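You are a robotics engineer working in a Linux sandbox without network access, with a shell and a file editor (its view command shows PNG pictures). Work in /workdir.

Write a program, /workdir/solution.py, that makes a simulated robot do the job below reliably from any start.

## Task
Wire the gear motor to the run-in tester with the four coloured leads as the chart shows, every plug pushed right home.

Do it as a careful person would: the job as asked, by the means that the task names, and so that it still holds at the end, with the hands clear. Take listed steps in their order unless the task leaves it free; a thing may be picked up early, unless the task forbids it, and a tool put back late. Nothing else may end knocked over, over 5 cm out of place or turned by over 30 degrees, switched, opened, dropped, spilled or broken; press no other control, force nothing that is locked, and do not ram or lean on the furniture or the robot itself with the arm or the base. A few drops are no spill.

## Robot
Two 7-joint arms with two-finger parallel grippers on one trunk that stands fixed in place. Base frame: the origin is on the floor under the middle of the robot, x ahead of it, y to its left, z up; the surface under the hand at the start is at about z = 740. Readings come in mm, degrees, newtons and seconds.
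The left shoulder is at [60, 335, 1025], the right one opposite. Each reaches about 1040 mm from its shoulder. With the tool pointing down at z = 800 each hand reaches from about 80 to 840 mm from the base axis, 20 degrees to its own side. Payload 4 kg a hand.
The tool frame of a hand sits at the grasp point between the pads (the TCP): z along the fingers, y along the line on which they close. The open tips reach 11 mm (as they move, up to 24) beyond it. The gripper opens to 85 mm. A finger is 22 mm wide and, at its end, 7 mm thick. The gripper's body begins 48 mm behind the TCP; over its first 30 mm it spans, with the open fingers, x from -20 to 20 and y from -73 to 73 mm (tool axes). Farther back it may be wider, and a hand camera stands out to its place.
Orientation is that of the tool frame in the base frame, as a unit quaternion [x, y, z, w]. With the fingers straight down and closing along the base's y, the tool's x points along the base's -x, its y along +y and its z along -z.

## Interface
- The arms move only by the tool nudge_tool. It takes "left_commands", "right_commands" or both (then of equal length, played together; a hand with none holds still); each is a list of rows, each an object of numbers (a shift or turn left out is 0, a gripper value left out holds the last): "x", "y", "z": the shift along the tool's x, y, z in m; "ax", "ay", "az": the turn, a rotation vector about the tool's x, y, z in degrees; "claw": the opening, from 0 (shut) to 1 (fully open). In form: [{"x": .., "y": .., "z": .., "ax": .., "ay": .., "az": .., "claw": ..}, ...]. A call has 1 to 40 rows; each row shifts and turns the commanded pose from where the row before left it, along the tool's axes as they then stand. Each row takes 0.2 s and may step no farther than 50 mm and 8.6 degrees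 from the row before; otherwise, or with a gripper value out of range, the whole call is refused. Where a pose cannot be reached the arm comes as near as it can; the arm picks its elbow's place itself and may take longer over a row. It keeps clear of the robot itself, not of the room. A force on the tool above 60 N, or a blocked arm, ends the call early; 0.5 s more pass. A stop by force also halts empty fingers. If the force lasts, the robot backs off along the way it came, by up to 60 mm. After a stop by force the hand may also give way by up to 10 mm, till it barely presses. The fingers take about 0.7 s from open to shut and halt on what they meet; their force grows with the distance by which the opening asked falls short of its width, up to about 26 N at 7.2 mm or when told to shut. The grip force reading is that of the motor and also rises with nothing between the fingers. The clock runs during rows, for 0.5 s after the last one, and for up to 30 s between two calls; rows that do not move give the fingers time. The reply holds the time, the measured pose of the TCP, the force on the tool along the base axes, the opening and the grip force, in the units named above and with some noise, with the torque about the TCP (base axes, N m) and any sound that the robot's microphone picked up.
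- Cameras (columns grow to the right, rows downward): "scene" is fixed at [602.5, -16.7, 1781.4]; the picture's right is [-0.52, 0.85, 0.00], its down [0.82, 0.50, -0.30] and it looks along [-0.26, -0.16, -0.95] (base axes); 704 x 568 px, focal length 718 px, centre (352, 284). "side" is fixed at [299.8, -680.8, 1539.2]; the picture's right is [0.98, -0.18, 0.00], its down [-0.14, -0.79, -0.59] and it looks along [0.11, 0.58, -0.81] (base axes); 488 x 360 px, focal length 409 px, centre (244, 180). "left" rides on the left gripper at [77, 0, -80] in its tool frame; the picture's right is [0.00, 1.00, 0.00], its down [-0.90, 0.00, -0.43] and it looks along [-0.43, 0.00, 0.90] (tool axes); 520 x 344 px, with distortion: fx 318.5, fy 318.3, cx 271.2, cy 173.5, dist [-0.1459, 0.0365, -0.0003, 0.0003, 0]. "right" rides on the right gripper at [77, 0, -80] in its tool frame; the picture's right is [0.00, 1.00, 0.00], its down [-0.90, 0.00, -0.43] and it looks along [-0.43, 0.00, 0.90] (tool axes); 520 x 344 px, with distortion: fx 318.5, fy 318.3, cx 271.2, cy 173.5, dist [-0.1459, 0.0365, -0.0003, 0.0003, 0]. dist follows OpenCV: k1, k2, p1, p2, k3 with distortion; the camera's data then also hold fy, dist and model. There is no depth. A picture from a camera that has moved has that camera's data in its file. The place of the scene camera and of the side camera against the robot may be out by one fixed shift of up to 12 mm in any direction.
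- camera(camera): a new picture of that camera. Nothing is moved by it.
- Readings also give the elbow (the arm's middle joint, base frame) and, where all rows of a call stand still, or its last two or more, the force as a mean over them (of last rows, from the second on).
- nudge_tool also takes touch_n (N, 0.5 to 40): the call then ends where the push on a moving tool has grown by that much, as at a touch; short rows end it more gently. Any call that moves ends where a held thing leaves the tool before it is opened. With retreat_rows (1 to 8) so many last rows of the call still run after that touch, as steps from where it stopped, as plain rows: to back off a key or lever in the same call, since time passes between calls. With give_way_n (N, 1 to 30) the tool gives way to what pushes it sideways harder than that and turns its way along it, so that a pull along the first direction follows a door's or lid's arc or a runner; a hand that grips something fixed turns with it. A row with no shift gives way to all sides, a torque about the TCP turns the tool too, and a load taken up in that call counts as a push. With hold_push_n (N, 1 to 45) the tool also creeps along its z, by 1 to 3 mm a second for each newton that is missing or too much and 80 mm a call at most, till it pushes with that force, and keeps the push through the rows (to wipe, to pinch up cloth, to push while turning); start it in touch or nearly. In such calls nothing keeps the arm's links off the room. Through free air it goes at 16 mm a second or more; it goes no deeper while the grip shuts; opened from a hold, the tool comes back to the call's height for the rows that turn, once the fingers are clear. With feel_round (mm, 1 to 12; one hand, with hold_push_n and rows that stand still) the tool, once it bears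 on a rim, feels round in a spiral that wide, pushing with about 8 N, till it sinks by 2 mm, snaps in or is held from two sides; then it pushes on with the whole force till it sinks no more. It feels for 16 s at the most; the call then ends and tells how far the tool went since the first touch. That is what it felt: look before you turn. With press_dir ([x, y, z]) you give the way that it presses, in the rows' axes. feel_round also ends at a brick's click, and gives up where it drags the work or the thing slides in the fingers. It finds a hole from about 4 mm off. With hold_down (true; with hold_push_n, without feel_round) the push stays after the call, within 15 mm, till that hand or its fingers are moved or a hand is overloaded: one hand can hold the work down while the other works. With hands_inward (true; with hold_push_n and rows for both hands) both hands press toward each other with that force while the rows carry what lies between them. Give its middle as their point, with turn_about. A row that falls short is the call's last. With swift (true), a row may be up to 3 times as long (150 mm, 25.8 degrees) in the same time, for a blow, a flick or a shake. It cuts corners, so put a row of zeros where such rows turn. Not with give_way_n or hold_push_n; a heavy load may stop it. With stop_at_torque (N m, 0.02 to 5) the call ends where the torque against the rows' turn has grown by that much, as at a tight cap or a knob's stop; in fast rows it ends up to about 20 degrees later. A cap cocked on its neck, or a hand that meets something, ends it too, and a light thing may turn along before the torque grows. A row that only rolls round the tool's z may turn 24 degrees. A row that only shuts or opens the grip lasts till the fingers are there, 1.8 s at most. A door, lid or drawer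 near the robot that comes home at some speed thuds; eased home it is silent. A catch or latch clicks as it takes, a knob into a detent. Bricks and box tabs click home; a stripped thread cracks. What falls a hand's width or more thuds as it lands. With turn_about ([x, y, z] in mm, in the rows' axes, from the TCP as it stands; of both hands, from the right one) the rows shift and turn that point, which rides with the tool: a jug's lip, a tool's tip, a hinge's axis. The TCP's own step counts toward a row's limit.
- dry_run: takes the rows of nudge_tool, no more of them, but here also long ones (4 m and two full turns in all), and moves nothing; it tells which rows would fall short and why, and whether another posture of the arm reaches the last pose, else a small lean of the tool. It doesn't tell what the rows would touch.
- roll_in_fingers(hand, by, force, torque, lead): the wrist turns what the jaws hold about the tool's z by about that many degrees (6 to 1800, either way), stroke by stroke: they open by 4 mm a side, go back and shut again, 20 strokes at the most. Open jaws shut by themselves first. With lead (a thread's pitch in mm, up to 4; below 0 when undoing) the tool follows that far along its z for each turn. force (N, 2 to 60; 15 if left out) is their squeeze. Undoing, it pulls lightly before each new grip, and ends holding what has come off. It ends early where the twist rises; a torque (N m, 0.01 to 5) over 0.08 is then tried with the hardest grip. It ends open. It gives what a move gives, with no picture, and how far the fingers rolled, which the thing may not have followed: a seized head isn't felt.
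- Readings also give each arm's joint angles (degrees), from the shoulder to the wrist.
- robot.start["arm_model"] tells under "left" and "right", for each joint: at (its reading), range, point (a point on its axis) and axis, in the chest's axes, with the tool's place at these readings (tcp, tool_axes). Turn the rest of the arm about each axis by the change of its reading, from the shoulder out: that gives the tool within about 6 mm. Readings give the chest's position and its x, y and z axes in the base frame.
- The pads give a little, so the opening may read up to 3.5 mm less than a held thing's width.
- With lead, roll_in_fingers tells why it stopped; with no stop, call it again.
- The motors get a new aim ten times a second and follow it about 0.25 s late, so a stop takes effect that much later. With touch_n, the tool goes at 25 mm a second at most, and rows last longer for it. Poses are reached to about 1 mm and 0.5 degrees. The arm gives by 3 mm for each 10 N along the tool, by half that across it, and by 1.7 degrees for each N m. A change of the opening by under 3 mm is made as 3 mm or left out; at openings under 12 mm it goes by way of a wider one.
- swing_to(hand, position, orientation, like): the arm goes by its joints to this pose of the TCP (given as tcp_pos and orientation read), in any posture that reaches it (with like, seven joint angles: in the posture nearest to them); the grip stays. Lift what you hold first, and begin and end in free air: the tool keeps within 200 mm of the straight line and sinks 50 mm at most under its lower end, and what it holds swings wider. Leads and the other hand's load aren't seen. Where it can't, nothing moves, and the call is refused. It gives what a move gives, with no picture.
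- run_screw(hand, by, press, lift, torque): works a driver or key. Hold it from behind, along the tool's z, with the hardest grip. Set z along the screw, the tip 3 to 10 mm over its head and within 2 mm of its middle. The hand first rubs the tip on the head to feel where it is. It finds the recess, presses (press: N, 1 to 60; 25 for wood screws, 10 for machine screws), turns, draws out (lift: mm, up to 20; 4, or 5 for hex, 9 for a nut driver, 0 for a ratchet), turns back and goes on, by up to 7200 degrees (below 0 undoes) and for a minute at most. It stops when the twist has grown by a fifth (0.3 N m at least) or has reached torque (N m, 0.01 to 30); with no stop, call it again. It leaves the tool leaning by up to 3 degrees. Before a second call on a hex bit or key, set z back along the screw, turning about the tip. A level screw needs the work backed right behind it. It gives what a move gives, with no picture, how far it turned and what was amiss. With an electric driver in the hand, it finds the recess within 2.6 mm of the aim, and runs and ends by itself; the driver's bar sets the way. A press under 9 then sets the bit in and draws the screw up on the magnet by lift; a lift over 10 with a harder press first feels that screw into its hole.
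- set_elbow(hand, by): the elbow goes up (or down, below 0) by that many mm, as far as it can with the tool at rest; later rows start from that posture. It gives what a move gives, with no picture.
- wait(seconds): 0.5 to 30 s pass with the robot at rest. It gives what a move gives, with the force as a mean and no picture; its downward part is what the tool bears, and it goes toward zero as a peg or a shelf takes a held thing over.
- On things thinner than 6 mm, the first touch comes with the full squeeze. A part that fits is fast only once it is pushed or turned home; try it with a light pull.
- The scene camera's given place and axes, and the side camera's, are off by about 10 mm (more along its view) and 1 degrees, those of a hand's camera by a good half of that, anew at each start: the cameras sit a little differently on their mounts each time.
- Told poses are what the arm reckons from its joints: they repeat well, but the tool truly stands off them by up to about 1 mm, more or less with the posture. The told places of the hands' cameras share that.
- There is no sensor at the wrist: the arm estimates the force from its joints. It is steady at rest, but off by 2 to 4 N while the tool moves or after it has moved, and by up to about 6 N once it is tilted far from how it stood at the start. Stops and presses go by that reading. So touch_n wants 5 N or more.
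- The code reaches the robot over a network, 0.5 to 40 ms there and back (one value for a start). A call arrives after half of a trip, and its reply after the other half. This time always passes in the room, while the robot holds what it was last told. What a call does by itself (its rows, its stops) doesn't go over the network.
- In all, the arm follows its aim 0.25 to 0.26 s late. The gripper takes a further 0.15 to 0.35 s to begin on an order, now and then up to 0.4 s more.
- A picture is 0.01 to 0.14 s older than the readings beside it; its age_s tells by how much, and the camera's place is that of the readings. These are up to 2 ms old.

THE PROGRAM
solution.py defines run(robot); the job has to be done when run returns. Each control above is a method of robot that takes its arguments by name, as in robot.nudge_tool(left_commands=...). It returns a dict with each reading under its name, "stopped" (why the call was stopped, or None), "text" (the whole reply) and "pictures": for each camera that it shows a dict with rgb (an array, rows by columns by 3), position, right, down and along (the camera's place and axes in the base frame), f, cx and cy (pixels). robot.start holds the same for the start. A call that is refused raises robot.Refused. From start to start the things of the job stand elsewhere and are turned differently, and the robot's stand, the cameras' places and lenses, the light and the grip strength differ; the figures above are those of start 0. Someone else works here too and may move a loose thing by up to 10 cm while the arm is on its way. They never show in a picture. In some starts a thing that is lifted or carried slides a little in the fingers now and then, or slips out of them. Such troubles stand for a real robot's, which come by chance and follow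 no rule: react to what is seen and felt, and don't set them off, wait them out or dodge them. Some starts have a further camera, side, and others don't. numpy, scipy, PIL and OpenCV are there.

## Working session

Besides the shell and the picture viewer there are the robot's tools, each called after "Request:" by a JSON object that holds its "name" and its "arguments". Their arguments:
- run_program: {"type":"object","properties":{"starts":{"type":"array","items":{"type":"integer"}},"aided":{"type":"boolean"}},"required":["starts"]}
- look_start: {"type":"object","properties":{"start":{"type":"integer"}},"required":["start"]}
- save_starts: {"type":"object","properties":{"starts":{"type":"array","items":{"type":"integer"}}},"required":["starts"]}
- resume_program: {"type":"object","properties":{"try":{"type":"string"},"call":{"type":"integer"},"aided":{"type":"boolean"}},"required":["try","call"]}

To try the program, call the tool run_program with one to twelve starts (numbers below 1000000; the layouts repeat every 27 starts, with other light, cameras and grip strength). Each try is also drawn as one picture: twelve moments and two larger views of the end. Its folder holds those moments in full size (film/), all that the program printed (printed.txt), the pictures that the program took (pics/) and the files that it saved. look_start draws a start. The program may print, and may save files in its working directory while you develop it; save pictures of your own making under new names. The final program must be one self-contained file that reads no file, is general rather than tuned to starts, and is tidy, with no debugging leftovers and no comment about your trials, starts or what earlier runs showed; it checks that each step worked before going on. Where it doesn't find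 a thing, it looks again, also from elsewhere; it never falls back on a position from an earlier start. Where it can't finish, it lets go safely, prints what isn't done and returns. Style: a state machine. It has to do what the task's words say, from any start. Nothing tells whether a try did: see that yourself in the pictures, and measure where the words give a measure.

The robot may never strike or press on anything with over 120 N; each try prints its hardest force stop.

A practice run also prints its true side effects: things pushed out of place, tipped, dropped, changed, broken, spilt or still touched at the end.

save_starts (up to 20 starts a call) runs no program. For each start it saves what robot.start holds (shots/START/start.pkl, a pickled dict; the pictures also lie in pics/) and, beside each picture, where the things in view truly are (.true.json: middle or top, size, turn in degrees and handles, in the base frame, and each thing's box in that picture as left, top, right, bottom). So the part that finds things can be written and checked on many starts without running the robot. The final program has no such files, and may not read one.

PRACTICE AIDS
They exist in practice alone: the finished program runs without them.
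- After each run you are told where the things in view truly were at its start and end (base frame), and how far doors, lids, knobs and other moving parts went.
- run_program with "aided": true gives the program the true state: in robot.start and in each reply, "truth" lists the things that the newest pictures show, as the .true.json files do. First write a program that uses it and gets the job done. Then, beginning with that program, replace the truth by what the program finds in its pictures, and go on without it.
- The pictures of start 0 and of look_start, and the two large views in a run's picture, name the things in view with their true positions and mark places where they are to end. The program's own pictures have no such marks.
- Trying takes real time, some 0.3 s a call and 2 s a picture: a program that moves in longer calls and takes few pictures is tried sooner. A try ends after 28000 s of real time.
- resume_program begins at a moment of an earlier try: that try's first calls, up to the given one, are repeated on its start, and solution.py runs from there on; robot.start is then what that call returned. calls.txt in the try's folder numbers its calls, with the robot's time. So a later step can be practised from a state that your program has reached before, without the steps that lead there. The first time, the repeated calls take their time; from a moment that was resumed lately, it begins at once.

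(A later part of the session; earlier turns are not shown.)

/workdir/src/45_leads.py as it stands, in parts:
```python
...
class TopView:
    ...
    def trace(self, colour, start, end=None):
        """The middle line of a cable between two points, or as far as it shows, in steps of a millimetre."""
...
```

Request:
{"name": "run_program", "arguments": {"starts": [83,85,113,116,145,111,109,121], "aided": true}}

```text
start 83: the program ran to its end; ended at 431 s after 347 calls; force stops 3, the hardest at 63 N; side effects: none; picture: runs/028_start83/film.png
truly, at the start (base frame, mm): brown test lead middle [404.0, -39.0, 743.0]; brown test plug middle [443.0, 231.0, 747.0], turned 53.0 degrees; brown test plug middle [366.0, -310.0, 747.0], turned -98.0 degrees; black test lead middle [331.0, -50.0, 743.0]; black test plug middle [372.0, 219.0, 747.0], turned 73.0 degrees; black test plug middle [289.0, -320.0, 747.0], turned 86.0 degrees; grey test lead middle [431.0, 37.0, 743.0]; grey test plug middle [468.0, 308.0, 747.0], turned 77.0 degrees; grey test plug middle [390.0, -234.0, 747.0], turned 76.0 degrees; green test lead middle [366.0, -176.0, 743.0]; green test plug middle [344.0, 95.0, 747.0], turned 52.0 degrees; green test plug middle [390.0, -448.0, 747.0], turned 77.0 degrees; wiring chart middle [706.0, -84.0, 873.0], turned -89.0 degrees
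truly, at the end (base frame, mm): brown test lead middle [557.0, -14.0, 926.0]; brown test plug middle [479.0, 132.0, 822.0], turned 1.0 degrees; brown test plug middle [491.0, -168.0, 880.0], turned -180.0 degrees; black test lead middle [533.0, -67.0, 947.0]; black test plug middle [479.0, 94.0, 822.0], turned 0.0 degrees; black test plug middle [491.0, -244.0, 880.0], turned 180.0 degrees; grey test lead middle [565.0, -70.0, 924.0]; grey test plug middle [479.0, 56.0, 822.0], turned 1.0 degrees; grey test plug middle [491.0, -206.0, 880.0], turned 180.0 degrees; green test lead middle [507.0, -120.0, 897.0]; green test plug middle [479.0, 18.0, 822.0], turned 1.0 degrees; green test plug middle [491.0, -282.0, 880.0], turned 174.0 degrees
All four leads are wired as the chart shows.
draw_out:brown | wired 4 t 430.9

start 85: the program ran to its end; ended at 431 s after 347 calls; force stops 5, the hardest at 61 N; side effects: none; picture: runs/028_start85/film.png
truly, at the start (base frame, mm): brown test lead middle [375.0, 15.0, 744.0]; brown test plug middle [371.0, 283.0, 747.0], turned 83.0 degrees; brown test plug middle [297.0, -237.0, 747.0], turned 46.0 degrees; black test lead middle [369.0, -193.0, 743.0]; black test plug middle [401.0, 75.0, 747.0], turned 85.0 degrees; black test plug middle [311.0, -460.0, 747.0], turned 83.0 degrees; grey test lead middle [350.0, 44.0, 743.0]; grey test plug middle [285.0, 309.0, 747.0], turned 112.0 degrees; grey test plug middle [400.0, -223.0, 747.0], turned -43.0 degrees; green test lead middle [423.0, -123.0, 743.0]; green test plug middle [432.0, 150.0, 747.0], turned 75.0 degrees; green test plug middle [411.0, -396.0, 747.0], turned 93.0 degrees; wiring chart middle [738.0, -82.0, 873.0], turned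 -100.0 degrees
truly, at the end (base frame, mm): brown test lead middle [557.0, -13.0, 926.0]; brown test plug middle [479.0, 132.0, 822.0], turned 1.0 degrees; brown test plug middle [491.0, -168.0, 880.0], turned 180.0 degrees; black test lead middle [540.0, -68.0, 940.0]; black test plug middle [479.0, 94.0, 822.0], turned 1.0 degrees; black test plug middle [491.0, -244.0, 880.0], turned -179.0 degrees; grey test lead middle [561.0, -68.0, 935.0]; grey test plug middle [479.0, 56.0, 822.0], turned 1.0 degrees; grey test plug middle [491.0, -206.0, 880.0], turned 180.0 degrees; green test lead middle [520.0, -104.0, 898.0]; green test plug middle [479.0, 18.0, 822.0], turned 90.0 degrees; green test plug middle [491.0, -282.0, 880.0], turned 174.0 degrees
All four leads are wired as the chart shows.
draw_out:green | wired 4 t 430.5

start 113: the program ran to its end; ended at 394 s after 357 calls; force stops 0; side effects: none; picture: runs/028_start113/film.png
truly, at the start (base frame, mm): brown test lead middle [259.0, -34.0, 743.0]; brown test plug middle [272.0, 239.0, 747.0], turned 72.0 degrees; brown test plug middle [246.0, -306.0, 747.0], turned 92.0 degrees; black test lead middle [327.0, -24.0, 744.0]; black test plug middle [347.0, 247.0, 747.0], turned 92.0 degrees; black test plug middle [336.0, -291.0, 747.0], turned -26.0 degrees; grey test lead middle [346.0, -125.0, 744.0]; grey test plug middle [302.0, 136.0, 747.0], turned -66.0 degrees; grey test plug middle [329.0, -391.0, 747.0], turned 150.0 degrees; green test lead middle [328.0, -150.0, 743.0]; green test plug middle [288.0, 113.0, 747.0], turned 52.0 degrees; green test plug middle [368.0, -412.0, 747.0], turned 64.0 degrees; wiring chart middle [688.0, -200.0, 873.0],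 turned -101.0 degrees; ear defenders middle [755.0, -575.0, 781.0], turned -110.0 degrees
truly, at the end (base frame, mm): brown test lead middle [338.0, 23.0, 753.0]; brown test plug middle [276.0, 269.0, 747.0], turned 49.0 degrees; brown test plug middle [327.0, -206.0, 752.0], turned 99.0 degrees; black test lead middle [317.0, -18.0, 743.0]; black test plug middle [345.0, 247.0, 747.0], turned 101.0 degrees; black test plug middle [354.0, -256.0, 747.0], turned 44.0 degrees; grey test lead middle [341.0, -122.0, 744.0]; grey test plug middle [312.0, 145.0, 747.0], turned -37.0 degrees; grey test plug middle [329.0, -391.0, 747.0], turned 143.0 degrees; green test lead middle [328.0, -149.0, 743.0]; green test plug middle [282.0, 114.0, 747.0], turned 77.0 degrees; green test plug middle [368.0, -412.0, 747.0], turned 79.0 degrees; wiring chart middle [688.0, -200.0, 873.0], turned -101.0 degrees
Trouble: a move fell short (out of reach)
Trouble: a move fell short (out of reach)
Trouble: a move fell short (out of reach)
Trouble: a move fell short (out of reach)
Trouble: a move fell short (out of reach)
Trouble: a move fell short (out of reach)
Trouble: a move fell short (out of reach)
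Trouble: a move fell short (out of reach)
Trouble: a move fell short (out of reach)
Trouble: a move fell short (out of reach)
Trouble: a move fell short (out of reach)
Trouble: a move fell short (out of reach)
Trouble: a move fell short (out of reach)
Not done: these leads were not seen to be home at both ends: brown, black, grey, green.
[102s] [109s] draw_out:brown [146s] pull_free:brown draw_out:brown [250s] [262s] [273s] [285s] [326s] [339s] [352s] [366s] [379s] [392s] let_go:brown | wired 0 t 393.6

start 116: the program ran to its end; ended at 534 s after 405 calls; force stops 6, the hardest at 63 N; side effects: none; picture: runs/028_start116/film.png
truly, at the start (base frame, mm): brown test lead middle [399.0, -148.0, 744.0]; brown test plug middle [376.0, 120.0, 747.0], turned 73.0 degrees; brown test plug middle [448.0, -416.0, 747.0], turned 61.0 degrees; black test lead middle [319.0, -50.0, 743.0]; black test plug middle [357.0, 221.0, 747.0], turned 68.0 degrees; black test plug middle [281.0, -320.0, 747.0], turned 87.0 degrees; grey test lead middle [408.0, -27.0, 744.0]; grey test plug middle [430.0, 243.0, 747.0], turned -180.0 degrees; grey test plug middle [403.0, -297.0, 747.0], turned -38.0 degrees; green test lead middle [393.0, -146.0, 743.0]; green test plug middle [448.0, 118.0, 747.0], turned 116.0 degrees; green test plug middle [335.0, -412.0, 747.0], turned 17.0 degrees; wiring chart middle [744.0, 53.0, 873.0], turned -90.0 degrees
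truly, at the end (base frame, mm): brown test lead middle [557.0, -8.0, 927.0]; brown test plug middle [479.0, 132.0, 822.0], turned 0.0 degrees; brown test plug middle [491.0, -168.0, 880.0], turned -180.0 degrees; black test lead middle [541.0, -69.0, 936.0]; black test plug middle [479.0, 94.0, 822.0], turned 0.0 degrees; black test plug middle [491.0, -244.0, 880.0], turned 179.0 degrees; grey test lead middle [568.0, -72.0, 907.0]; grey test plug middle [479.0, 56.0, 822.0], turned 0.0 degrees; grey test plug middle [491.0, -206.0, 880.0], turned 178.0 degrees; green test lead middle [482.0, -142.0, 852.0]; green test plug middle [479.0, 18.0, 822.0], turned 0.0 degrees; green test plug middle [491.0, -282.0, 880.0], turned 170.0 degrees
Trouble: the green plug does not go home
All four leads are wired as the chart shows.
pull_free:green draw_out:green [252s] draw_out:brown | wired 4 t 533.7

start 145: the program ran to its end; ended at 464 s after 362 calls; force stops 7, the hardest at 64 N; side effects: none; picture: runs/028_start145/film.png
truly, at the start (base frame, mm): brown test lead middle [412.0, -214.0, 743.0]; brown test plug middle [360.0, 51.0, 747.0], turned -73.0 degrees; brown test plug middle [464.0, -480.0, 747.0], turned 158.0 degrees; black test lead middle [280.0, -22.0, 743.0]; black test plug middle [297.0, 251.0, 747.0], turned 72.0 degrees; black test plug middle [263.0, -294.0, 747.0], turned 91.0 degrees; grey test lead middle [390.0, -81.0, 744.0]; grey test plug middle [390.0, 190.0, 747.0], turned 42.0 degrees; grey test plug middle [380.0, -352.0, 747.0], turned 137.0 degrees; green test lead middle [339.0, -31.0, 743.0]; green test plug middle [351.0, 242.0, 747.0], turned 72.0 degrees; green test plug middle [328.0, -304.0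, 747.0], turned 92.0 degrees; wiring chart middle [728.0, -83.0, 873.0], turned -79.0 degrees
truly, at the end (base frame, mm): brown test lead middle [560.0, -61.0, 920.0]; brown test plug middle [479.0, 82.0, 822.0], turned -1.0 degrees; brown test plug middle [492.0, -218.0, 880.0], turned 180.0 degrees; black test lead middle [554.0, -125.0, 923.0]; black test plug middle [479.0, 44.0, 822.0], turned 1.0 degrees; black test plug middle [491.0, -294.0, 880.0], turned 170.0 degrees; grey test lead middle [563.0, -134.0, 913.0]; grey test plug middle [479.0, 6.0, 822.0], turned 1.0 degrees; grey test plug middle [491.0, -256.0, 880.0], turned 180.0 degrees; green test lead middle [549.0, -162.0, 927.0]; green test plug middle [479.0, -32.0, 822.0], turned 1.0 degrees; green test plug middle [491.0, -332.0, 880.0], turned 164.0 degrees
All four leads are wired as the chart shows.
pull_free:grey draw_out:grey draw_out:brown | wired 4 t 463.5

start 111: the program ran to its end; ended at 474 s after 362 calls; force stops 4, the hardest at 65 N; side effects: none; picture: runs/028_start111/film.png
truly, at the start (base frame, mm): brown test lead middle [366.0, 42.0, 743.0]; brown test plug middle [365.0, 314.0, 747.0], turned 75.0 degrees; brown test plug middle [366.0, -232.0, 747.0], turned 95.0 degrees; black test lead middle [347.0, -135.0, 743.0]; black test plug middle [345.0, 138.0, 747.0], turned 75.0 degrees; black test plug middle [349.0, -408.0, 747.0], turned 96.0 degrees; grey test lead middle [408.0, 12.0, 745.0]; grey test plug middle [411.0, 284.0, 747.0], turned 71.0 degrees; grey test plug middle [399.0, -259.0, 747.0], turned -65.0 degrees; green test lead middle [411.0, -62.0, 743.0]; green test plug middle [434.0, 207.0, 747.0], turned 84.0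 degrees; green test plug middle [380.0, -332.0, 747.0], turned 68.0 degrees; wiring chart middle [753.0, -105.0, 873.0], turned -82.0 degrees
truly, at the end (base frame, mm): brown test lead middle [560.0, 36.0, 915.0]; brown test plug middle [479.0, 182.0, 822.0], turned 0.0 degrees; brown test plug middle [491.0, -118.0, 880.0], turned 177.0 degrees; black test lead middle [549.0, -19.0, 925.0]; black test plug middle [479.0, 144.0, 822.0], turned 0.0 degrees; black test plug middle [491.0, -194.0, 880.0], turned -179.0 degrees; grey test lead middle [562.0, -21.0, 931.0]; grey test plug middle [479.0, 106.0, 822.0], turned 0.0 degrees; grey test plug middle [491.0, -156.0, 880.0], turned 179.0 degrees; green test lead middle [521.0, -51.0, 907.0]; green test plug middle [479.0, 68.0, 822.0], turned 90.0 degrees; green test plug middle [491.0, -232.0, 880.0], turned 178.0 degrees
All four leads are wired as the chart shows.
draw_out:green | wired 4 t 473.8

start 109: the program ran to its end; ended at 775 s after 677 calls; force stops 5, the hardest at 66 N; side effects: none; picture: runs/028_start109/film.png
truly, at the start (base frame, mm): brown test lead middle [364.0, 37.0, 743.0]; brown test plug middle [381.0, 309.0, 747.0], turned 1.0 degrees; brown test plug middle [347.0, -234.0, 747.0], turned 96.0 degrees; black test lead middle [378.0, -180.0, 743.0]; black test plug middle [386.0, 91.0, 747.0], turned 88.0 degrees; black test plug middle [367.0, -453.0, 747.0], turned 98.0 degrees; grey test lead middle [400.0, -91.0, 744.0]; grey test plug middle [429.0, 180.0, 747.0], turned 29.0 degrees; grey test plug middle [357.0, -359.0, 749.0], turned 174.0 degrees; green test lead middle [375.0, -191.0, 745.0]; green test plug middle [335.0, 74.0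, 747.0], turned 36.0 degrees; green test plug middle [437.0, -454.0, 747.0], turned 123.0 degrees; wiring chart middle [726.0, -98.0, 873.0], turned -78.0 degrees
truly, at the end (base frame, mm): brown test lead middle [560.0, -13.0, 920.0]; brown test plug middle [479.0, 132.0, 822.0], turned 0.0 degrees; brown test plug middle [491.0, -168.0, 880.0], turned 180.0 degrees; black test lead middle [433.0, -100.0, 787.0]; black test plug middle [479.0, 56.0, 825.0], turned 13.0 degrees; black test plug middle [336.0, -297.0, 749.0], turned -159.0 degrees; grey test lead middle [503.0, -37.0, 889.0]; grey test plug middle [374.0, 54.0, 757.0], turned 15.0 degrees; grey test plug middle [491.0, -206.0, 880.0], turned 180.0 degrees; green test lead middle [564.0, -137.0, 898.0]; green test plug middle [479.0, 18.0, 822.0], turned 0.0 degrees; green test plug middle [491.0, -282.0, 880.0], turned 170.0 degrees
Trouble: the left hand has no proper hold of the grey plug
Trouble: the black plug is not where it lay
Trouble: the black plug is not where it lay
Trouble: the black plug is not where it lay
Trouble: a move fell short (out of reach)
Trouble: a move fell short (out of reach)
Trouble: the black plug is not where it lay
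Not done: these leads were not seen to be home at both ends: black.
draw_out:grey [291s] draw_out:black [434s] [458s] draw_out:black [505s] shift_plug:black shift_plug:black pull_free:black [658s] draw_out:black [668s] draw_out:black [699s] shift_plug:black | wired 3 t 775.3

start 121: the program ran to its end; ended at 533 s after 397 calls; force stops 6, the hardest at 65 N; side effects: none; picture: runs/028_start121/film.png
truly, at the start (base frame, mm): brown test lead middle [360.0, -34.0, 743.0]; brown test plug middle [341.0, 238.0, 747.0], turned 79.0 degrees; brown test plug middle [372.0, -305.0, 747.0], turned 66.0 degrees; black test lead middle [280.0, -148.0, 743.0]; black test plug middle [291.0, 125.0, 747.0], turned 73.0 degrees; black test plug middle [269.0, -421.0, 747.0], turned 93.0 degrees; grey test lead middle [422.0, -115.0, 743.0]; grey test plug middle [449.0, 157.0, 747.0], turned 79.0 degrees; grey test plug middle [397.0, -387.0, 747.0], turned 79.0 degrees; green test lead middle [398.0, -28.0, 744.0]; green test plug middle [448.0, 237.0, 747.0], turned 16.0 degrees; green test plug middle [322.0, -285.0, 747.0], turned -109.0 degrees; wiring chart middle [713.0, -138.0, 873.0], turned -94.0 degrees
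truly, at the end (base frame, mm): brown test lead middle [431.0, -57.0, 933.0]; brown test plug middle [479.0, 82.0, 822.0], turned -1.0 degrees; brown test plug middle [491.0, -218.0, 880.0], turned 179.0 degrees; black test lead middle [549.0, -125.0, 927.0]; black test plug middle [479.0, 44.0, 822.0], turned 0.0 degrees; black test plug middle [491.0, -294.0, 880.0], turned 169.0 degrees; grey test lead middle [507.0, -126.0, 874.0]; grey test plug middle [479.0, 6.0, 822.0], turned 90.0 degrees; grey test plug middle [491.0, -256.0, 880.0], turned 90.0 degrees; green test lead middle [547.0, -160.0, 931.0]; green test plug middle [479.0, -32.0, 822.0], turned 1.0 degrees; green test plug middle [491.0, -332.0, 880.0], turned 164.0 degrees
Trouble: the grey plug does not go home
All four leads are wired as the chart shows.
draw_out:grey [426s] | wired 4 t 532.5
```

```bash
cd /workdir && cat > tr.sh <<'E'
#!/bin/bash
# tr.sh run first_snap last_snap [width]
awk -v a=$2 -v b=$3 '/^STATE/{n=$2} n>=a&&n<=b' /workdir/runs/${1/_/_start}/trace.txt | sed 's/np.float64//g; s/array//g; s/  */ /g' | if [ -z "$Q" ]; then sed 's/q \[[^]]*\]//'; else sed 's/F \[[^]]*\]//'; fi | cut -c1-${4:-170}
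E
chmod +x tr.sh; ./tr.sh 028_83 9 9; Q=1 ./tr.sh 028_113 4 7 300; grep -n "^STATE\|TROUBLE" runs/028_start109/trace.txt | cut -d: -f2 | awk '{printf "%s:%s:%s:%s ",$2,$3,$4,$5}' | cut -c1-900
```

```text
STATE 9 push_home 126.1 grey
 depth_in 8.1
 mv l 128.8 [461.2 56.2 832.8] 181 -36 err 8.9 0.5  F [-2.6 5.3 23.3] g 13.9 HEARD snap
 depth_in 16.5
 mv l 130.9 [461.2 56.2 829.8] 181 -36 err 6.5 0.8  F [-5.8 4.9 34. ] g 13.9 
 depth_in 21.8
 mv l 132.8 [461.2 56.2 826.8] 181 -36 err 9.2 0.8  F [-10.5 8.1 53. ] g 13.9 
 depth_in 22.1
 mv l 134.0 [461. 55.6 844.2] 181 -36 err 8.2 0.2  F [-7.1 5.5 37.4] g 13.9 
 depth_in 8.8
 mv r 136.7 [ 469.8 -206.1 890.6] 180 -35 err 8.8 0.8  F [-4.7 0.5 20.1] g 13.9 HEARD snap
 depth_in 16.3
 mv r 138.8 [ 469.8 -206.1 887.6] 180 -35 err 8.0 1.2  F [-7.8 -1.5 34.6] g 13.9 
 depth_in 20.0
 mv r 140.9 [ 469.8 -206.1 884.6] 180 -35 err 9.5 1.0  F [-12.2 -3.5 57.9] g 13.9 
 depth_in 21.6
 mv r 142.0 [ 470.3 -205.6 902.6] 180 -36 err 8.3 0.7  F [-8. -1.8 36.6] g 13.9 
 set_jaws (24.0, [23.9, 23.9], '')
 mv l 145.3 [426.1 55.3 861. ] 180 -36 err 17.1 2.3  F [1. 0.9 0.3] g 23.9 !!! 
 mv r 145.3 [ 435.6 -205.5 919.3] 180 -35 err 17.5 2.4  F [-0.5 -0.3 -0.5] g 23.9 !!! 
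STATE 4 g 80.2 None
 mv l 83.1 [325. -15.4 984.3] 180 13 err 1.0 0.3 q [13, 39, -59, 84, -159, -80, -72]  g 85.3 
 mv l 87.0 [ 380. 480. 1060.] 180 0 err 2.7 0.5 q [-82, 26, -85, 95, -154, -84, -5]  g 85.3 
 choose ('take_first', 'brown', 'right', ([ 245. , -306. , 744.9]), ([272.5, 238.1, 744.9]), np.False_, {'brown': 2, 'black': 2, 'grey': 2, 'green': 2})
STATE 5 take_first 87.0 brown
 mv r 90.2 [ 247.8 -241.3 959.9] 268 30 err 1.0 0.4 q [-5, 35, -82, 120, -145, -91, -8]  g 26.9 
 mv r 91.7 [ 247.8 -241.3 823.2] 268 30 err 0.4 0.1 q [9, 51, -64, 130, -128, -75, -25]  g 26.9 
 pic 21 r
 clutter (([ 245.5, -306.8, 746.9]), 267, (0.91), 'cables', 0, 'bodies', 0)
 mv r 93.3 [ 246.4 -288. 786.7] 267 55 err 0.8 0.1 q [24, 67, -47, 122, -128, -86, -31]  g 26.9 
 mv r 95.3 [ 246.4 -288. 764.7] 267 55 err 0.5 0.3 q [25, 70, -45, 122, -126, -84, -32]  g 26.9 
 set_jaws (0, [14.1], '')
 mv r 97.9 [ 246.4 -288. 814.7] 267 55 err 0.3 0.6 q [23, 63, -49, 123, -132, -88, -29]  g 14.1 
 pic 22 r
 measure_grip (([11.2, 0.1, 46.3]), (54.8))
STATE 6 take_second 97.9 brown
 DRY right hand would fall short: row 9 (row 9: joint 4 at its end (1 is at the shoulder); short by 6.0 mm and 6.0 degrees; no clear posture reaches the last pose from here; it does with the tool turned by [-14.0, 5.0, 0.0] degrees about the base axes)
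 DRY right hand would fall short: row 9 (row 9: joint 4 at its end (1 is at the shoulder); short by 7.0 mm and 7.0 degrees; no clear posture reaches the last pose from here; it does with the tool turned by [-14.0, 5.0, 0.0] degrees about the base axes)
 DRY right hand would fall short: row 9 (row 9: joint 4 at its end (1 is at the shoulder); short by 7.0 mm and 7.0 degrees; no clear posture reaches the last pose from here; it does with the tool turned by [-14.0, 5.0, 0.0] degrees about the base axes)
 DRY right hand would fall short: row 9 (row 9: joint 4 at its end (1 is at the shoulder); short by 7.0 mm and 7.0 degrees; no clear posture reaches the last pose from here; it does with the tool turned by [-14.0, 5.0, 0.0] degrees about the base axes)
 mv r 102.2 [ 246.2 -226.9 849.9] 250 -10 err 70.0 67.2 q [36, 53, -27, 123, -139, -74, -14]  g 14.1 !!! 
TROUBLE a move fell short (out of reach)
STATE 7 regroup 102.2 brown
0:turn_wrists:0.0:None 1:find_units:25.0:None 2:read_chart:67.2:None 3:survey:75.0:None 4:g:82.5:None 5:take_first:88.7:green 6:take_second:100.3:green 7:carry:115.6:green 8:find_holes:121.3:green 9:push_home:131.1:green 10:inspect:148.2:green 11:survey:148.2:green 12:g:161.9:green 13:take_first:165.8:brown 14:take_second:176.9:brown 15:carry:190.4:brown 16:find_holes:196.1:brown 17:push_home:206.2:brown 18:inspect:222.5:brown 19:survey:222.5:brown 20:g:235.2:brown 21:take_first:242.9:grey 22:draw_out:254.1:grey 23:take_second:270.0:grey the:left:hand:has 24:regroup:291.2:grey 25:take_second:308.2:grey 26:carry:318.4:grey 27:find_holes:324.4:grey 28:push_home:342.6:grey 29:inspect:360.9:grey 30:survey:360.9:grey 31:g:385.8:grey 32:take_first:391.5:black 33:draw_out:403.0:black 34:take_second:418.8:black the:black:plug:is 35:regroup:433.9:black 36:take_second:445.3:black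 the:black:plug:is
```

```bash
cd /workdir && Q=1 ./tr.sh 028_113 10 40 200 | grep -v "pic\|set_jaws" | uniq -w 25 | grep -B2 "TROUBLE" | cut -c1-170 | head -50; ./tr.sh 028_109 22 27 150; ./tr.sh 028_109 22 27 | grep pic | awk '{printf "%s,",$2}'
```

```text
 DRY left hand would fall short: row 3, 4 (row 3: the arm would meet the other arm; short by 15.0 mm and 6.0 degrees; no clear posture reaches the last pose from here; it
 mv l 146.3 [214.9 -49.8 786.7] 56 55 err 60.3 25.2 q [68, 53, -33, 84, -139, -82, 12]  g 27.3 !!! 
TROUBLE a move fell short (out of reach)
--
 mv l 249.9 [324. 81.9 969.9] 180 -10 err 350.1 69.8 q [92, -20, 120, 144, -166, -29, 86]  g 14.1 !!! 
 mv r 249.9 [ 339.3 -191.2 969.9] 165 -10 err 222.0 123.7 q [50, 68, -43, 83, -137, -105, -11]  g 14.1 !!! 
TROUBLE a move fell short (out of reach)
--
 DRY left hand would fall short: row 12, 13 (row 12: the arm would meet the other arm; short by 6.0 mm and 0.0 degrees; no clear posture reaches the last pose from here; 
 mv l 262.5 [258.4 54.7 849.9] 110 -10 err 372.6 5.1 q [35, -16, 49, 129, -172, -62, 79]  g 14.1 !!! 
TROUBLE a move fell short (out of reach)
--
 DRY right hand would fall short: row 8 (row 8: joint 4 at its end (1 is at the shoulder); short by 8.0 mm and 2.0 degrees; no clear posture reaches the last pose from he
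 mv r 273.3 [ 255.5 -225.3 849.9] 250 -10 err 236.4 47.9 q [49, 27, -29, 88, -158, -96, 16]  g 14.1 !!! 
TROUBLE a move fell short (out of reach)
--
 DRY right hand would fall short: row 9 (row 9: joint 4 at its end (1 is at the shoulder); short by 9.0 mm and 2.0 degrees; no clear posture reaches the last pose from he
 mv r 284.7 [ 255.6 -225.3 849.9] 250 -10 err 262.1 48.0 q [50, 25, -26, 84, -159, -102, 20]  g 14.1 !!! 
TROUBLE a move fell short (out of reach)
--
 mv l 325.7 [411.4 81.8 879.7] 180 -35 err 126.6 25.2 q [170, -15, 111, 116, -152, -56, -72]  g 14.1 !!! 
 mv r 325.7 [ 426.1 -215. 943.6] 165 -26 err 94.1 16.5 q [4, 3, -31, 121, -169, -51, -56]  g 14.1 !!! 
TROUBLE a move fell short (out of reach)
--
 DRY left hand would fall short: row 10, 11, 12, 13 (row 10: joint 1 at its end (1 is at the shoulder); short by 4.0 mm and 2.0 degrees; another posture of the arm reache
 mv l 339.4 [235. 155.9 979.9] 90 30 err 117.6 95.0 q [166, -15, 109, 108, -160, -65, -64]  g 14.1 !!! 
TROUBLE a move fell short (out of reach)
--
 DRY left hand would fall short: row 11, 12, 13 (row 11: joint 1 at its end (1 is at the shoulder); short by 12.0 mm and 8.0 degrees; another posture of the arm reaches t
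 mv l 352.5 [235. 155.9 979.9] 90 30 err 129.5 94.7 q [166, -11, 113, 103, -165, -71, -57]  g 14.1 !!! 
TROUBLE a move fell short (out of reach)
--
 DRY left hand would fall short: row 11, 12, 13 (row 11: joint 1 at its end (1 is at the shoulder); short by 10.0 mm and 7.0 degrees; another posture of the arm reaches t
 mv l 365.7 [235. 155.9 979.9] 90 30 err 139.9 94.8 q [165, -9, 114, 100, -168, -74, -54]  g 14.1 !!! 
TROUBLE a move fell short (out of reach)
--
 DRY left hand would fall short: row 11, 12, 13 (row 11: joint 1 at its end (1 is at the shoulder); short by 12.0 mm and 8.0 degrees; another posture of the arm reaches t
 mv l 378.8 [235. 155.9 979.9] 90 30 err 139.9 94.8 q [162, -10, 108, 100, -166, -74, -56]  g 14.1 !!! 
TROUBLE a move fell short (out of reach)
--
 DRY left hand would fall short: row 11, 12, 13 (row 11: joint 1 at its end (1 is at the shoulder); short by 9.0 mm and 7.0 degrees; another posture of the arm reaches th
 mv l 391.7 [235. 155.9 979.9] 90 30 err 140.3 94.8 q [160, -12, 104, 100, -164, -74, -59]  g 14.1 !!! 
TROUBLE a move fell short (out of reach)
STATE 22 draw_out 254.1 grey
 mv r 256.2 [ 360.6 -341.5 980.2] 260 30 err 0.7 0.2  F [-0.3 0.1 -0.7] g 14.0 
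 mv r 259.1 [ 384.9 -110. 1040.2] 330 15 err 1.6 0.2  F [ 1.2 -2. -1.5] g 14.0 
 mv r 263.1 [ 369.9 125. 1315.2] 395 70 err 0.6 0.4  F [ 2.6 -1.3 -3. ] g 14.0 
 mv r 264.8 [ 369.9 70. 1250.2] 385 65 err 0.5 0.2  F [ 2.9 -1.6 -2.6] g 14.0 
 mv r 267.1 [ 369.9 -70. 1170.2] 350 45 err 0.4 0.2  F [ 0.9 0.6 -1.5] g 14.0 
 mv r 270.0 [ 339.9 -260. 1030.2] 290 10 err 1.1 0.3  F [-0.3 -0.1 0.6] g 14.0 
STATE 23 take_second 270.0 grey
 mv r 272.1 [ 341. -405. 850.2] 250 -10 err 0.8 0.2  F [0.8 1.5 0.1] g 14.0 
 mv l 276.0 [324.9 -4.8 960.2] 90 30 err 2.5 0.3  F [ 0.3 0.4 -1.1] g 26.8 
 mv l 278.4 [324.9 -4.8 825.6] 90 30 err 1.3 0.4  F [ 0.1 1.1 -0.2] g 26.8 
 pic 47 l
 mv l 280.2 [384.5 48.4 960.2] 82 30 err 1.0 0.4  F [ 1.1 0.9 -2.9] g 26.8 
 mv l 281.7 [384.5 48.4 825.6] 82 30 err 0.9 0.4  F [ 0.3 0.6 -0.9] g 26.8 
 pic 48 l
 mv l 283.3 [381.7 11.4 960.2] 89 30 err 0.8 0.2  F [ 0.1 0.8 -1.1] g 26.8 
 mv l 284.8 [381.7 11.4 825.6] 89 30 err 0.3 0.5  F [ 0.6 -0.6 -1. ] g 26.8 
 pic 49 l
 clutter (([384. , 76.9, 747.2]), 96, (0.71), 'cables', 0, 'bodies', 0)
 mv l 286.6 [384.2 58.5 787. ] 88 55 err 0.7 0.2  F [ 0.4 0.9 -1.9] g 26.8 
 mv l 288.6 [384.2 58.5 765. ] 88 55 err 0.5 0.3  F [ 0.6 0.5 -0.5] g 26.8 
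 set_jaws (0, [14.0], '')
 mv l 291.2 [384.2 58.5 815. ] 88 55 err 0.5 0.4  F [-1. 0.3 -3. ] g 14.0 
 pic 50 l
 measure_grip None
TROUBLE the left hand has no proper hold of the grey plug
STATE 24 regroup 291.2 grey
 mv l 294.4 [383.8 58.4 850.1] 89 55 err 0.7 0.2  F [ 0.6 1. -3.4] g 14.0 
 mv r 296.1 [ 341.5 -404.7 884.7] 250 -10 err 0.7 0.2  F [ 0.8 -2.1 -2.2] g 14.0 
 mv l 297.9 [374.9 58.4 980.2] 89 30 err 0.7 0.4  F [ 0.2 -0.6 -2.6] g 14.0 
 mv r 297.9 [ 341.1 -405.2 980.2] 250 -5 err 1.0 0.3  F [ 0.5 -1.9 -1.2] g 14.0 
 mv r 300.2 [ 342. -174.6 850.2] 250 -10 err 1.5 0.3  F [ 0.1 -1. -1.8] g 14.0 
 mv l 301.9 [354.9 206.5 980.2] 90 30 err 0.5 0.3  F [ 0.5 -1. -3. ] g 14.0 
 mv l 304.0 [354.9 206.5 793.5] 90 55 err 0.9 0.5  F [ 0.9 1.2 -1.2] g 14.0 
 mv l 305.9 [354.9 206.5 768.5] 90 55 err 0.7 0.3  F [-0.7 1.1 -0.5] g 14.0 
 set_jaws (24.0, [23.6], '')
 mv l 308.2 [355.5 206.9 793.6] 90 55 err 0.6 0.5  F [-0.8 1.3 -2.8] g 23.6 
STATE 25 take_second 308.2 grey
 mv r 309.3 [ 340.9 -239.6 850.2] 250 -10 err 1.4 0.4  F [ 0.6 1.9 -1.8] g 14.0 
 mv l 310.8 [354.9 160.6 960.2] 90 30 err 0.7 0.4  F [ 0. -1.4 -4.2] g 26.8 
 mv l 312.3 [354.9 160.6 825.6] 90 30 err 0.8 0.2  F [ 1. -0.4 -0.6] g 26.8 
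 pic 51 l
 clutter (([357.4, 228.7, 747.2]), 78, (0.86), 'cables', 0, 'bodies', 0)
 mv l 314.1 [353.6 210.2 787. ] 78 55 err 1.0 0.5  F [-1.1 0. -1.2] g 26.8 
 mv l 316.0 [353.6 210.2 765. ] 78 55 err 1.1 0.3  F [ 1.1 0.9 -0.8] g 26.8 
 set_jaws (0, [14.0], '')
 mv l 318.4 [353.6 210.2 815. ] 78 55 err 1.4 0.5  F [-0.3 0.8 -2.6] g 14.0 
 pic 52 l
 measure_grip (([11.2, 1.5, 47.3]), (55.0))
STATE 26 carry 318.4 grey
 mv l 322.4 [374.6 56.3 970.2] 180 -10 err 1.3 0.3  F [ 1.7 0.6 -2.7] g 14.0 
 mv r 322.4 [ 385.2 -205.6 970.2] 180 -10 err 0.9 0.4  F [-0.3 -0.9 -0.8] g 14.0 
 mv l 324.4 [461.6 54.7 881.7] 180 -35 err 0.8 0.4  F [1.8 0.3 0.1] g 14.0 
 mv r 324.4 [ 469. -205.7 941.8] 180 -35 err 1.0 0.2  F [ 1.4 -0.1 -1.1] g 14.0 
STATE 27 find_holes 324.4 grey
 pic 53 l
 measure_grip (([11.1, 0.4, 47.3]), (55.1))
 socket [ 0.4 -0.1 0. ]
 mv l 325.8 [462.1 55.7 861.7] 180 -35 err 0.4 0.2  F [ 0.7 -1.4 0.2] g 14.0 
 mv l 328.6 [462.1 55.7 846.7] 180 -35 err 9.3 0.2  F [ 0.4 -0.9 -0.8] g 14.0 stopped in row 12 (left hand): touch's lin !!! 
 depth_in 0.7
 feel_round (331.8, Pose(point=([459.8, 55.9, 846.7]), azimuth=(180.76338936565185), tilt=(-35.88947907183442)), 'stopped in row 3 (left hand): it san
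 depth_in 9.7
 pic 54 r
 measure_grip (([ 9.2, 0. , 49.8]), (54.8))
 socket [ 0.1 -0.3 0. ]
 mv r 333.3 [ 469.2 -205.9 921.3] 180 -35 err 0.2 0.2  F [ 0.3 -0.9 1.3] g 14.0 
 mv r 336.7 [ 469.2 -205.9 906.3] 180 -35 err 8.1 0.3  F [ 0.5 -1.2 1.3] g 14.0 stopped in row 14 (right hand): touch's li !!! 
 depth_in 1.8
 feel_round (342.6, Pose(point=([ 471.4, -206.3, 902.9]), azimuth=(180.3644530367378), tilt=(-37.55938102152346)), 'stopped in row 3 (right hand): it 
 depth_in 12.5
47,48,49,50,51,52,53,54,
```

```bash
cd /workdir && wc -l src/*.py && cat src/10_head.py src/60_rig.py
```

```text
  130 src/10_head.py
   60 src/20_view.py
   74 src/30_sockets.py
   44 src/35_bench.py
   47 src/40_colour.py
   76 src/42_chart.py
  160 src/45_leads.py
   99 src/50_grip.py
   28 src/55_seating.py
  145 src/60_rig.py
  126 src/70_plan.py
  450 src/80_job.py
 1439 total
"""Wire the gear motor to the run-in tester with the four leads, as the chart shows."""
import collections
import itertools
from dataclasses import dataclass

import cv2
import numpy as np
from scipy import ndimage
from scipy.optimize import least_squares, minimize
from scipy.sparse import coo_matrix
from scipy.sparse.csgraph import dijkstra
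from scipy.spatial import cKDTree
from scipy.spatial.transform import Rotation

# Lengths are in mm, angles in degrees, forces in N.
UP = np.array([0.0, 0.0, 1.0])
TABLE_Z = 740.0

SOCKET_PITCH = 38.0
SOCKET_RADIUS = 8.5
PANEL_HEIGHT = {'tester': 69.5, 'motor': 128.0}
# The boxes that each unit and the plugs in it fill: ahead of, left of and above the bench under its sockets.
UNIT_BOXES = {'tester': [(-24, 97, -100, 100, 0, 70), (60, 97, -100, 100, 0, 112), (20, 52, -122, 122, 0, 6),
                         (-7, 7, -64, 64, 70, 150)],
              'motor': [(-49, 80, -127, 126, 0, 7), (-37, 68, -60, 118, 0, 108), (-37, 68, -124, -55, 0, 107),
                        (-19, 49, -84, 84, 0, 128), (5, 27, -164, -120, 40, 70), (-7, 7, -64, 64, 128, 208)]}

COLOURS = ('brown', 'black', 'grey', 'green')
# Places along a plug, from its middle toward the pin's tip.
PLUG_HALF, BODY_FRONT, BODY_REAR = 28.0, 12.0, -14.0
PIN_TIP = 26.0
PIN_LENGTH, PIN_ENTERED = 16.0, 4.5
OVERPUSH, MOST_SPRUNG = 9.5, 13.5
BODY_EDGE = (11.5, 6.0)
PLUG_RADIUS, CABLE_RADIUS, PIN_RADIUS = 7.0, 2.25, 2.0

CAMERA_IN_TOOL = np.array([77.0, 0.0, -80.0])
CAMERA_AXES_IN_TOOL = np.array([[0, 1, 0], [-0.9026, 0, -0.4305], [-0.4305, 0, 0.9026]]).T
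FULL_OPENING = 85.0
FINGER_TIP = 24.0
# A plug is taken with the hand laid back, so that the camera sees the pin while it goes into its socket.
PICK_TILT = 55.0
FINGER_HALF_WIDTH = 11.0
GRIP_ALONG = -5.5
# The fingers go down nearly to the bench, or stay above a cable that lies beside the plug.
LOW_GRIP, HIGH_GRIP = 2.0, 5.5
GRIP_CENTRE = (-6.0, 2.5)
SHOULDER = np.array([60.0, 335.0, 1025.0])
WRIST_BEHIND_TOOL = 309.0
REACH = (255.0, 715.0)
TURNED_POSTURE = (-25, 20, -45, 80, -130, -30, -50)
REST_POSTURE = (-84, 28, -88, 95, -151, -84, -7)
# Turn to the hand's own side, tilt and distance of each look at a row of sockets.
CALIBRATION_VIEWS = ((0, 0, 240), (0, -30, 180), (45, -25, 170), (90, 0, 205), (70, 25, 200), (0, 15, 180), (-30, -10, 170))
# Place to the left of the middle and distance of each look at the chart.
CHART_VIEWS = ((20, 420), (-70, 400), (130, 400), (-20, 330), (70, 330))
# Where the cameras stand to look over the leads: ahead of, left of and above the middle of the bench.
SURVEY_VIEWS = ((-145, 0, 340), (-190, 60, 380), (-100, -60, 380))
CLOSE_LOOK, WIDE_LOOK = 190, 280
PICK_OPENING, RELEASE_OPENING = 27.0, 24.0
# The shutting jaws square up a plug that lies askew by this much.
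PICK_YAWS = (0, 8, -8, 16, -16, 24, -24, 32, -32)
# The way of a hand that hangs a lead over a spot and lays it out again: ahead, aside, up, turn outward, tilt.
HANGING_PATH = ((60, 200, 300, 150, 15), (45, -35, 575, 215, 70), (45, 20, 510, 205, 65), (45, 160, 430, 170, 45),
                (15, 350, 290, 110, 10))
# The same for a hand that pulls a lead out from under others, counted from the middle of the bench.
PULLING_PATH = ((-110, 420, 45, 90, 35), (-110, 570, 45, 90, 35), (-90, 570, 400, 120, 10))
# The number of troubles after which the job is given up.
PATIENCE = 30


def unit(vector):
    vector = np.asarray(vector, float)
    return vector / np.linalg.norm(vector, axis=-1, keepdims=True)


def heading(azimuth):
    return np.array([np.cos(np.radians(azimuth)), np.sin(np.radians(azimuth)), 0.0])


def azimuth_of(direction, near=0.0):
    return near + (np.degrees(np.arctan2(direction[1], direction[0])) - near + 180) % 360 - 180


def angle_between(axes, other_axes):
    return np.degrees(Rotation.from_matrix(axes.T @ other_axes).magnitude())


def level_grid(low, high, z, step):
    x, y = np.meshgrid(np.arange(low[0], high[0], step), np.arange(low[1], high[1], step), indexing='ij')
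    return np.stack([x, y, np.full_like(x, z)], -1)


@dataclass
class Pose:
    """A tool pose with the jaws level: the camera's side faces the azimuth, the fingers swing to it by the tilt."""
    point: np.ndarray
    azimuth: float
    tilt: float

    @property
    def axes(self):
        out, tilt = heading(self.azimuth), np.radians(self.tilt)
        x = out * np.cos(tilt) + UP * np.sin(tilt)
        z = out * np.sin(tilt) - UP * np.cos(tilt)
        return np.array([x, np.cross(z, x), z]).T

    @staticmethod
    def placing(tool_point, place, azimuth, tilt):
        """The pose that brings a point of the tool to a place."""
        turned = Pose(np.zeros(3), azimuth, tilt)
        return turned.shifted(place - turned.axes @ tool_point)

    @staticmethod
    def looking(place, distance, azimuth, tilt):
        """The pose that shows a place in the part of the picture that the fingers leave free."""
        return Pose.placing(CAMERA_IN_TOOL + unit([-0.3, 0, 0.9]) * distance, np.asarray(place, float), azimuth, tilt)

    def shifted(self, shift):
        return Pose(self.point + shift, self.azimuth, self.tilt)

    def toward(self, other, share):
        return Pose(self.point + (other.point - self.point) * share,
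                    self.azimuth + (other.azimuth - self.azimuth) * share,
                    self.tilt + (other.tilt - self.tilt) * share)

    def to_base(self, tool_points):
        return self.point + np.asarray(tool_points, float) @ self.axes.T


# ---------------------------------------------------------------- arms

class Trouble(Exception):
    """A step did not work out; the hand is the one whose hold is to blame, if any."""

    def __init__(self, message, hand=None):
        super().__init__(message)
        self.hand = hand


class Hand:
    """One arm: what it was last told, its camera's mounting error, the unit it serves and the plug it holds."""

    def __init__(self, name, side):
        self.name, self.side = name, side
        self.pose = self.axes = None
        self.opening = FULL_OPENING
        self.mount = np.zeros(6)
        self.unit = self.grip = None

    def facing(self, outward):
        """The azimuth that turns the camera from the robot's trunk toward this hand's own side."""
        return 180.0 - self.side * outward

    @staticmethod
    def wrist(pose):
        return pose.to_base([0, 0, -WRIST_BEHIND_TOOL])

    def stretch(self, pose):
        return np.linalg.norm(self.wrist(pose) - SHOULDER * [1, self.side, 1])

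    def reaches(self, pose):
        return REACH[0] < self.stretch(pose) < REACH[1]

    def over(self, place, height):
        """The pose that holds the plug upright with the end of its pin at a height over a place."""
        return Pose.placing(self.grip.at(PLUG_HALF), place + UP * height, self.pose.azimuth, self.grip.upright_tilt)

    def depth_in(self, socket):
        return socket[2] - (self.pose.point + self.axes @ self.grip.at(PLUG_HALF))[2]


class Rig:
    """Moves and pictures, in terms of poses in the base frame."""

    def __init__(self, robot):
        self.robot = robot
        self.reply = robot.start
        self.hands = [Hand('left', 1), Hand('right', -1)]
        for hand in self.hands:
            self.adopt(hand)

    def reading(self, hand, name):
        return np.array(self.reply[f'{hand.name}_{name}'], float)

    def measured(self, hand):
        return self.reading(hand, 'tcp_pos'), Rotation.from_quat(self.reading(hand, 'orientation')).as_matrix()

    def holds_plug(self, hand):
        return hand.opening == 0 and abs(self.reading(hand, 'finger_gap') - 2 * PLUG_RADIUS) < 2.5

    def heard(self, sound):
        return sound in str(self.reply.get('sound'))

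    def look(self, hand):
        return View(self.robot.camera(camera=hand.name)['pictures'][hand.name], self.reading(hand, 'tcp_pos'), hand.mount)

    def adopt(self, hand):
        """Take the measured pose as the one to go on from."""
        point, hand.axes = self.measured(hand)
        azimuth = azimuth_of(np.cross(UP, hand.axes[:, 1]), hand.pose.azimuth if hand.pose else 180.0)
        hand.pose = Pose(point, azimuth, np.degrees(np.arctan2(hand.axes[2, 0], -hand.axes[2, 2])))

    def move(self, goals, step=40.0, opening=None, pause=0, **options):
        """Take hands straight to their goals; True if they got there."""
        count = 1
        for hand, goal in goals.items():
            turn = np.hypot(goal.azimuth - hand.pose.azimuth, goal.tilt - hand.pose.tilt)
            count = max(count, int(np.ceil(max(np.linalg.norm(goal.point - hand.pose.point) / step, turn / 7.5))))
        levelling = max(int((angle_between(hand.axes, hand.pose.axes) + 6.5) / 7.5) for hand in goals)
        shares = np.r_[np.zeros(levelling), np.arange(1, count + 1) / count, np.ones(pause)]
        starts = {hand: hand.pose for hand in goals}
        far = any(np.linalg.norm(hand.wrist(goal) - hand.wrist(hand.pose)) > 60 for hand, goal in goals.items())
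        for first in range(0, len(shares), 40):
            commands = {}
            for hand, goal in goals.items():
                rows = [self.next_row(hand, starts[hand].toward(goal, share)) for share in shares[first:first + 40]]
                commands[f'{hand.name}_commands'] = rows
                if opening is not None:
                    rows[0]['claw'] = opening / FULL_OPENING
            blocked = far and not self.make_room(commands)
            if not blocked:
                self.reply = self.robot.nudge_tool(**commands, **options)
            for hand in goals:
                self.adopt(hand)
                hand.opening = hand.opening if blocked or opening is None else opening
            if blocked or self.reply['stopped']:
                return False
        return all(np.linalg.norm(hand.pose.point - goal.point) < 10 and angle_between(hand.axes, goal.axes) < 3
                   for hand, goal in goals.items())

    def make_room(self, commands):
        """Shift the elbows until the rows are in reach; False if that can't be done."""
        for by in -50, -60, 150, 0:
            verdict = self.robot.dry_run(**commands)['text']
            short = [hand for hand in self.hands if f'{hand.name} hand would fall short' in verdict]
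            if not short or not by:
                return not short
            for hand in short:
                self.reply = self.robot.set_elbow(hand=hand.name, by=by)

    def go(self, goals, **options):
        if not self.move(goals, **options):
            raise Trouble(f"a move fell short ({self.reply['stopped'] or 'out of reach'})")

    def feel_round(self, hand):
        """Rub a pin round on the panel until it sinks into its hole."""
        self.reply = self.robot.nudge_tool(**{f'{hand.name}_commands': [{}] * 3}, feel_round=8, hold_push_n=11,
                                           press_dir=(hand.axes.T @ -UP).tolist())
        self.adopt(hand)

    def wait(self, seconds):
        self.reply = self.robot.wait(seconds=seconds)

    def set_jaws(self, hands, opening):
        self.reply = self.robot.nudge_tool(**{f'{hand.name}_commands': [{'claw': opening / FULL_OPENING}] for hand in hands})
        for hand in hands:
            hand.opening = opening

    @staticmethod
    def next_row(hand, pose):
        """The row that takes a hand on to a near pose."""
        shift = hand.axes.T @ (pose.point - hand.pose.point) / 1000
        turn = Rotation.from_matrix(hand.axes.T @ pose.axes).as_rotvec(degrees=True)
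        turn *= 8.4 / max(np.linalg.norm(turn), 8.4)
        hand.pose, hand.axes = pose, hand.axes @ Rotation.from_rotvec(turn, degrees=True).as_matrix()
        return dict(zip(('x', 'y', 'z', 'ax', 'ay', 'az'), map(float, [*shift, *turn])))

    def swing(self, hand, goal, like):
        self.reply = self.robot.swing_to(hand=hand.name, position=goal.point.tolist(), like=list(like),
                                         orientation=Rotation.from_matrix(goal.axes).as_quat().tolist())
        hand.pose = goal
        self.adopt(hand)
```

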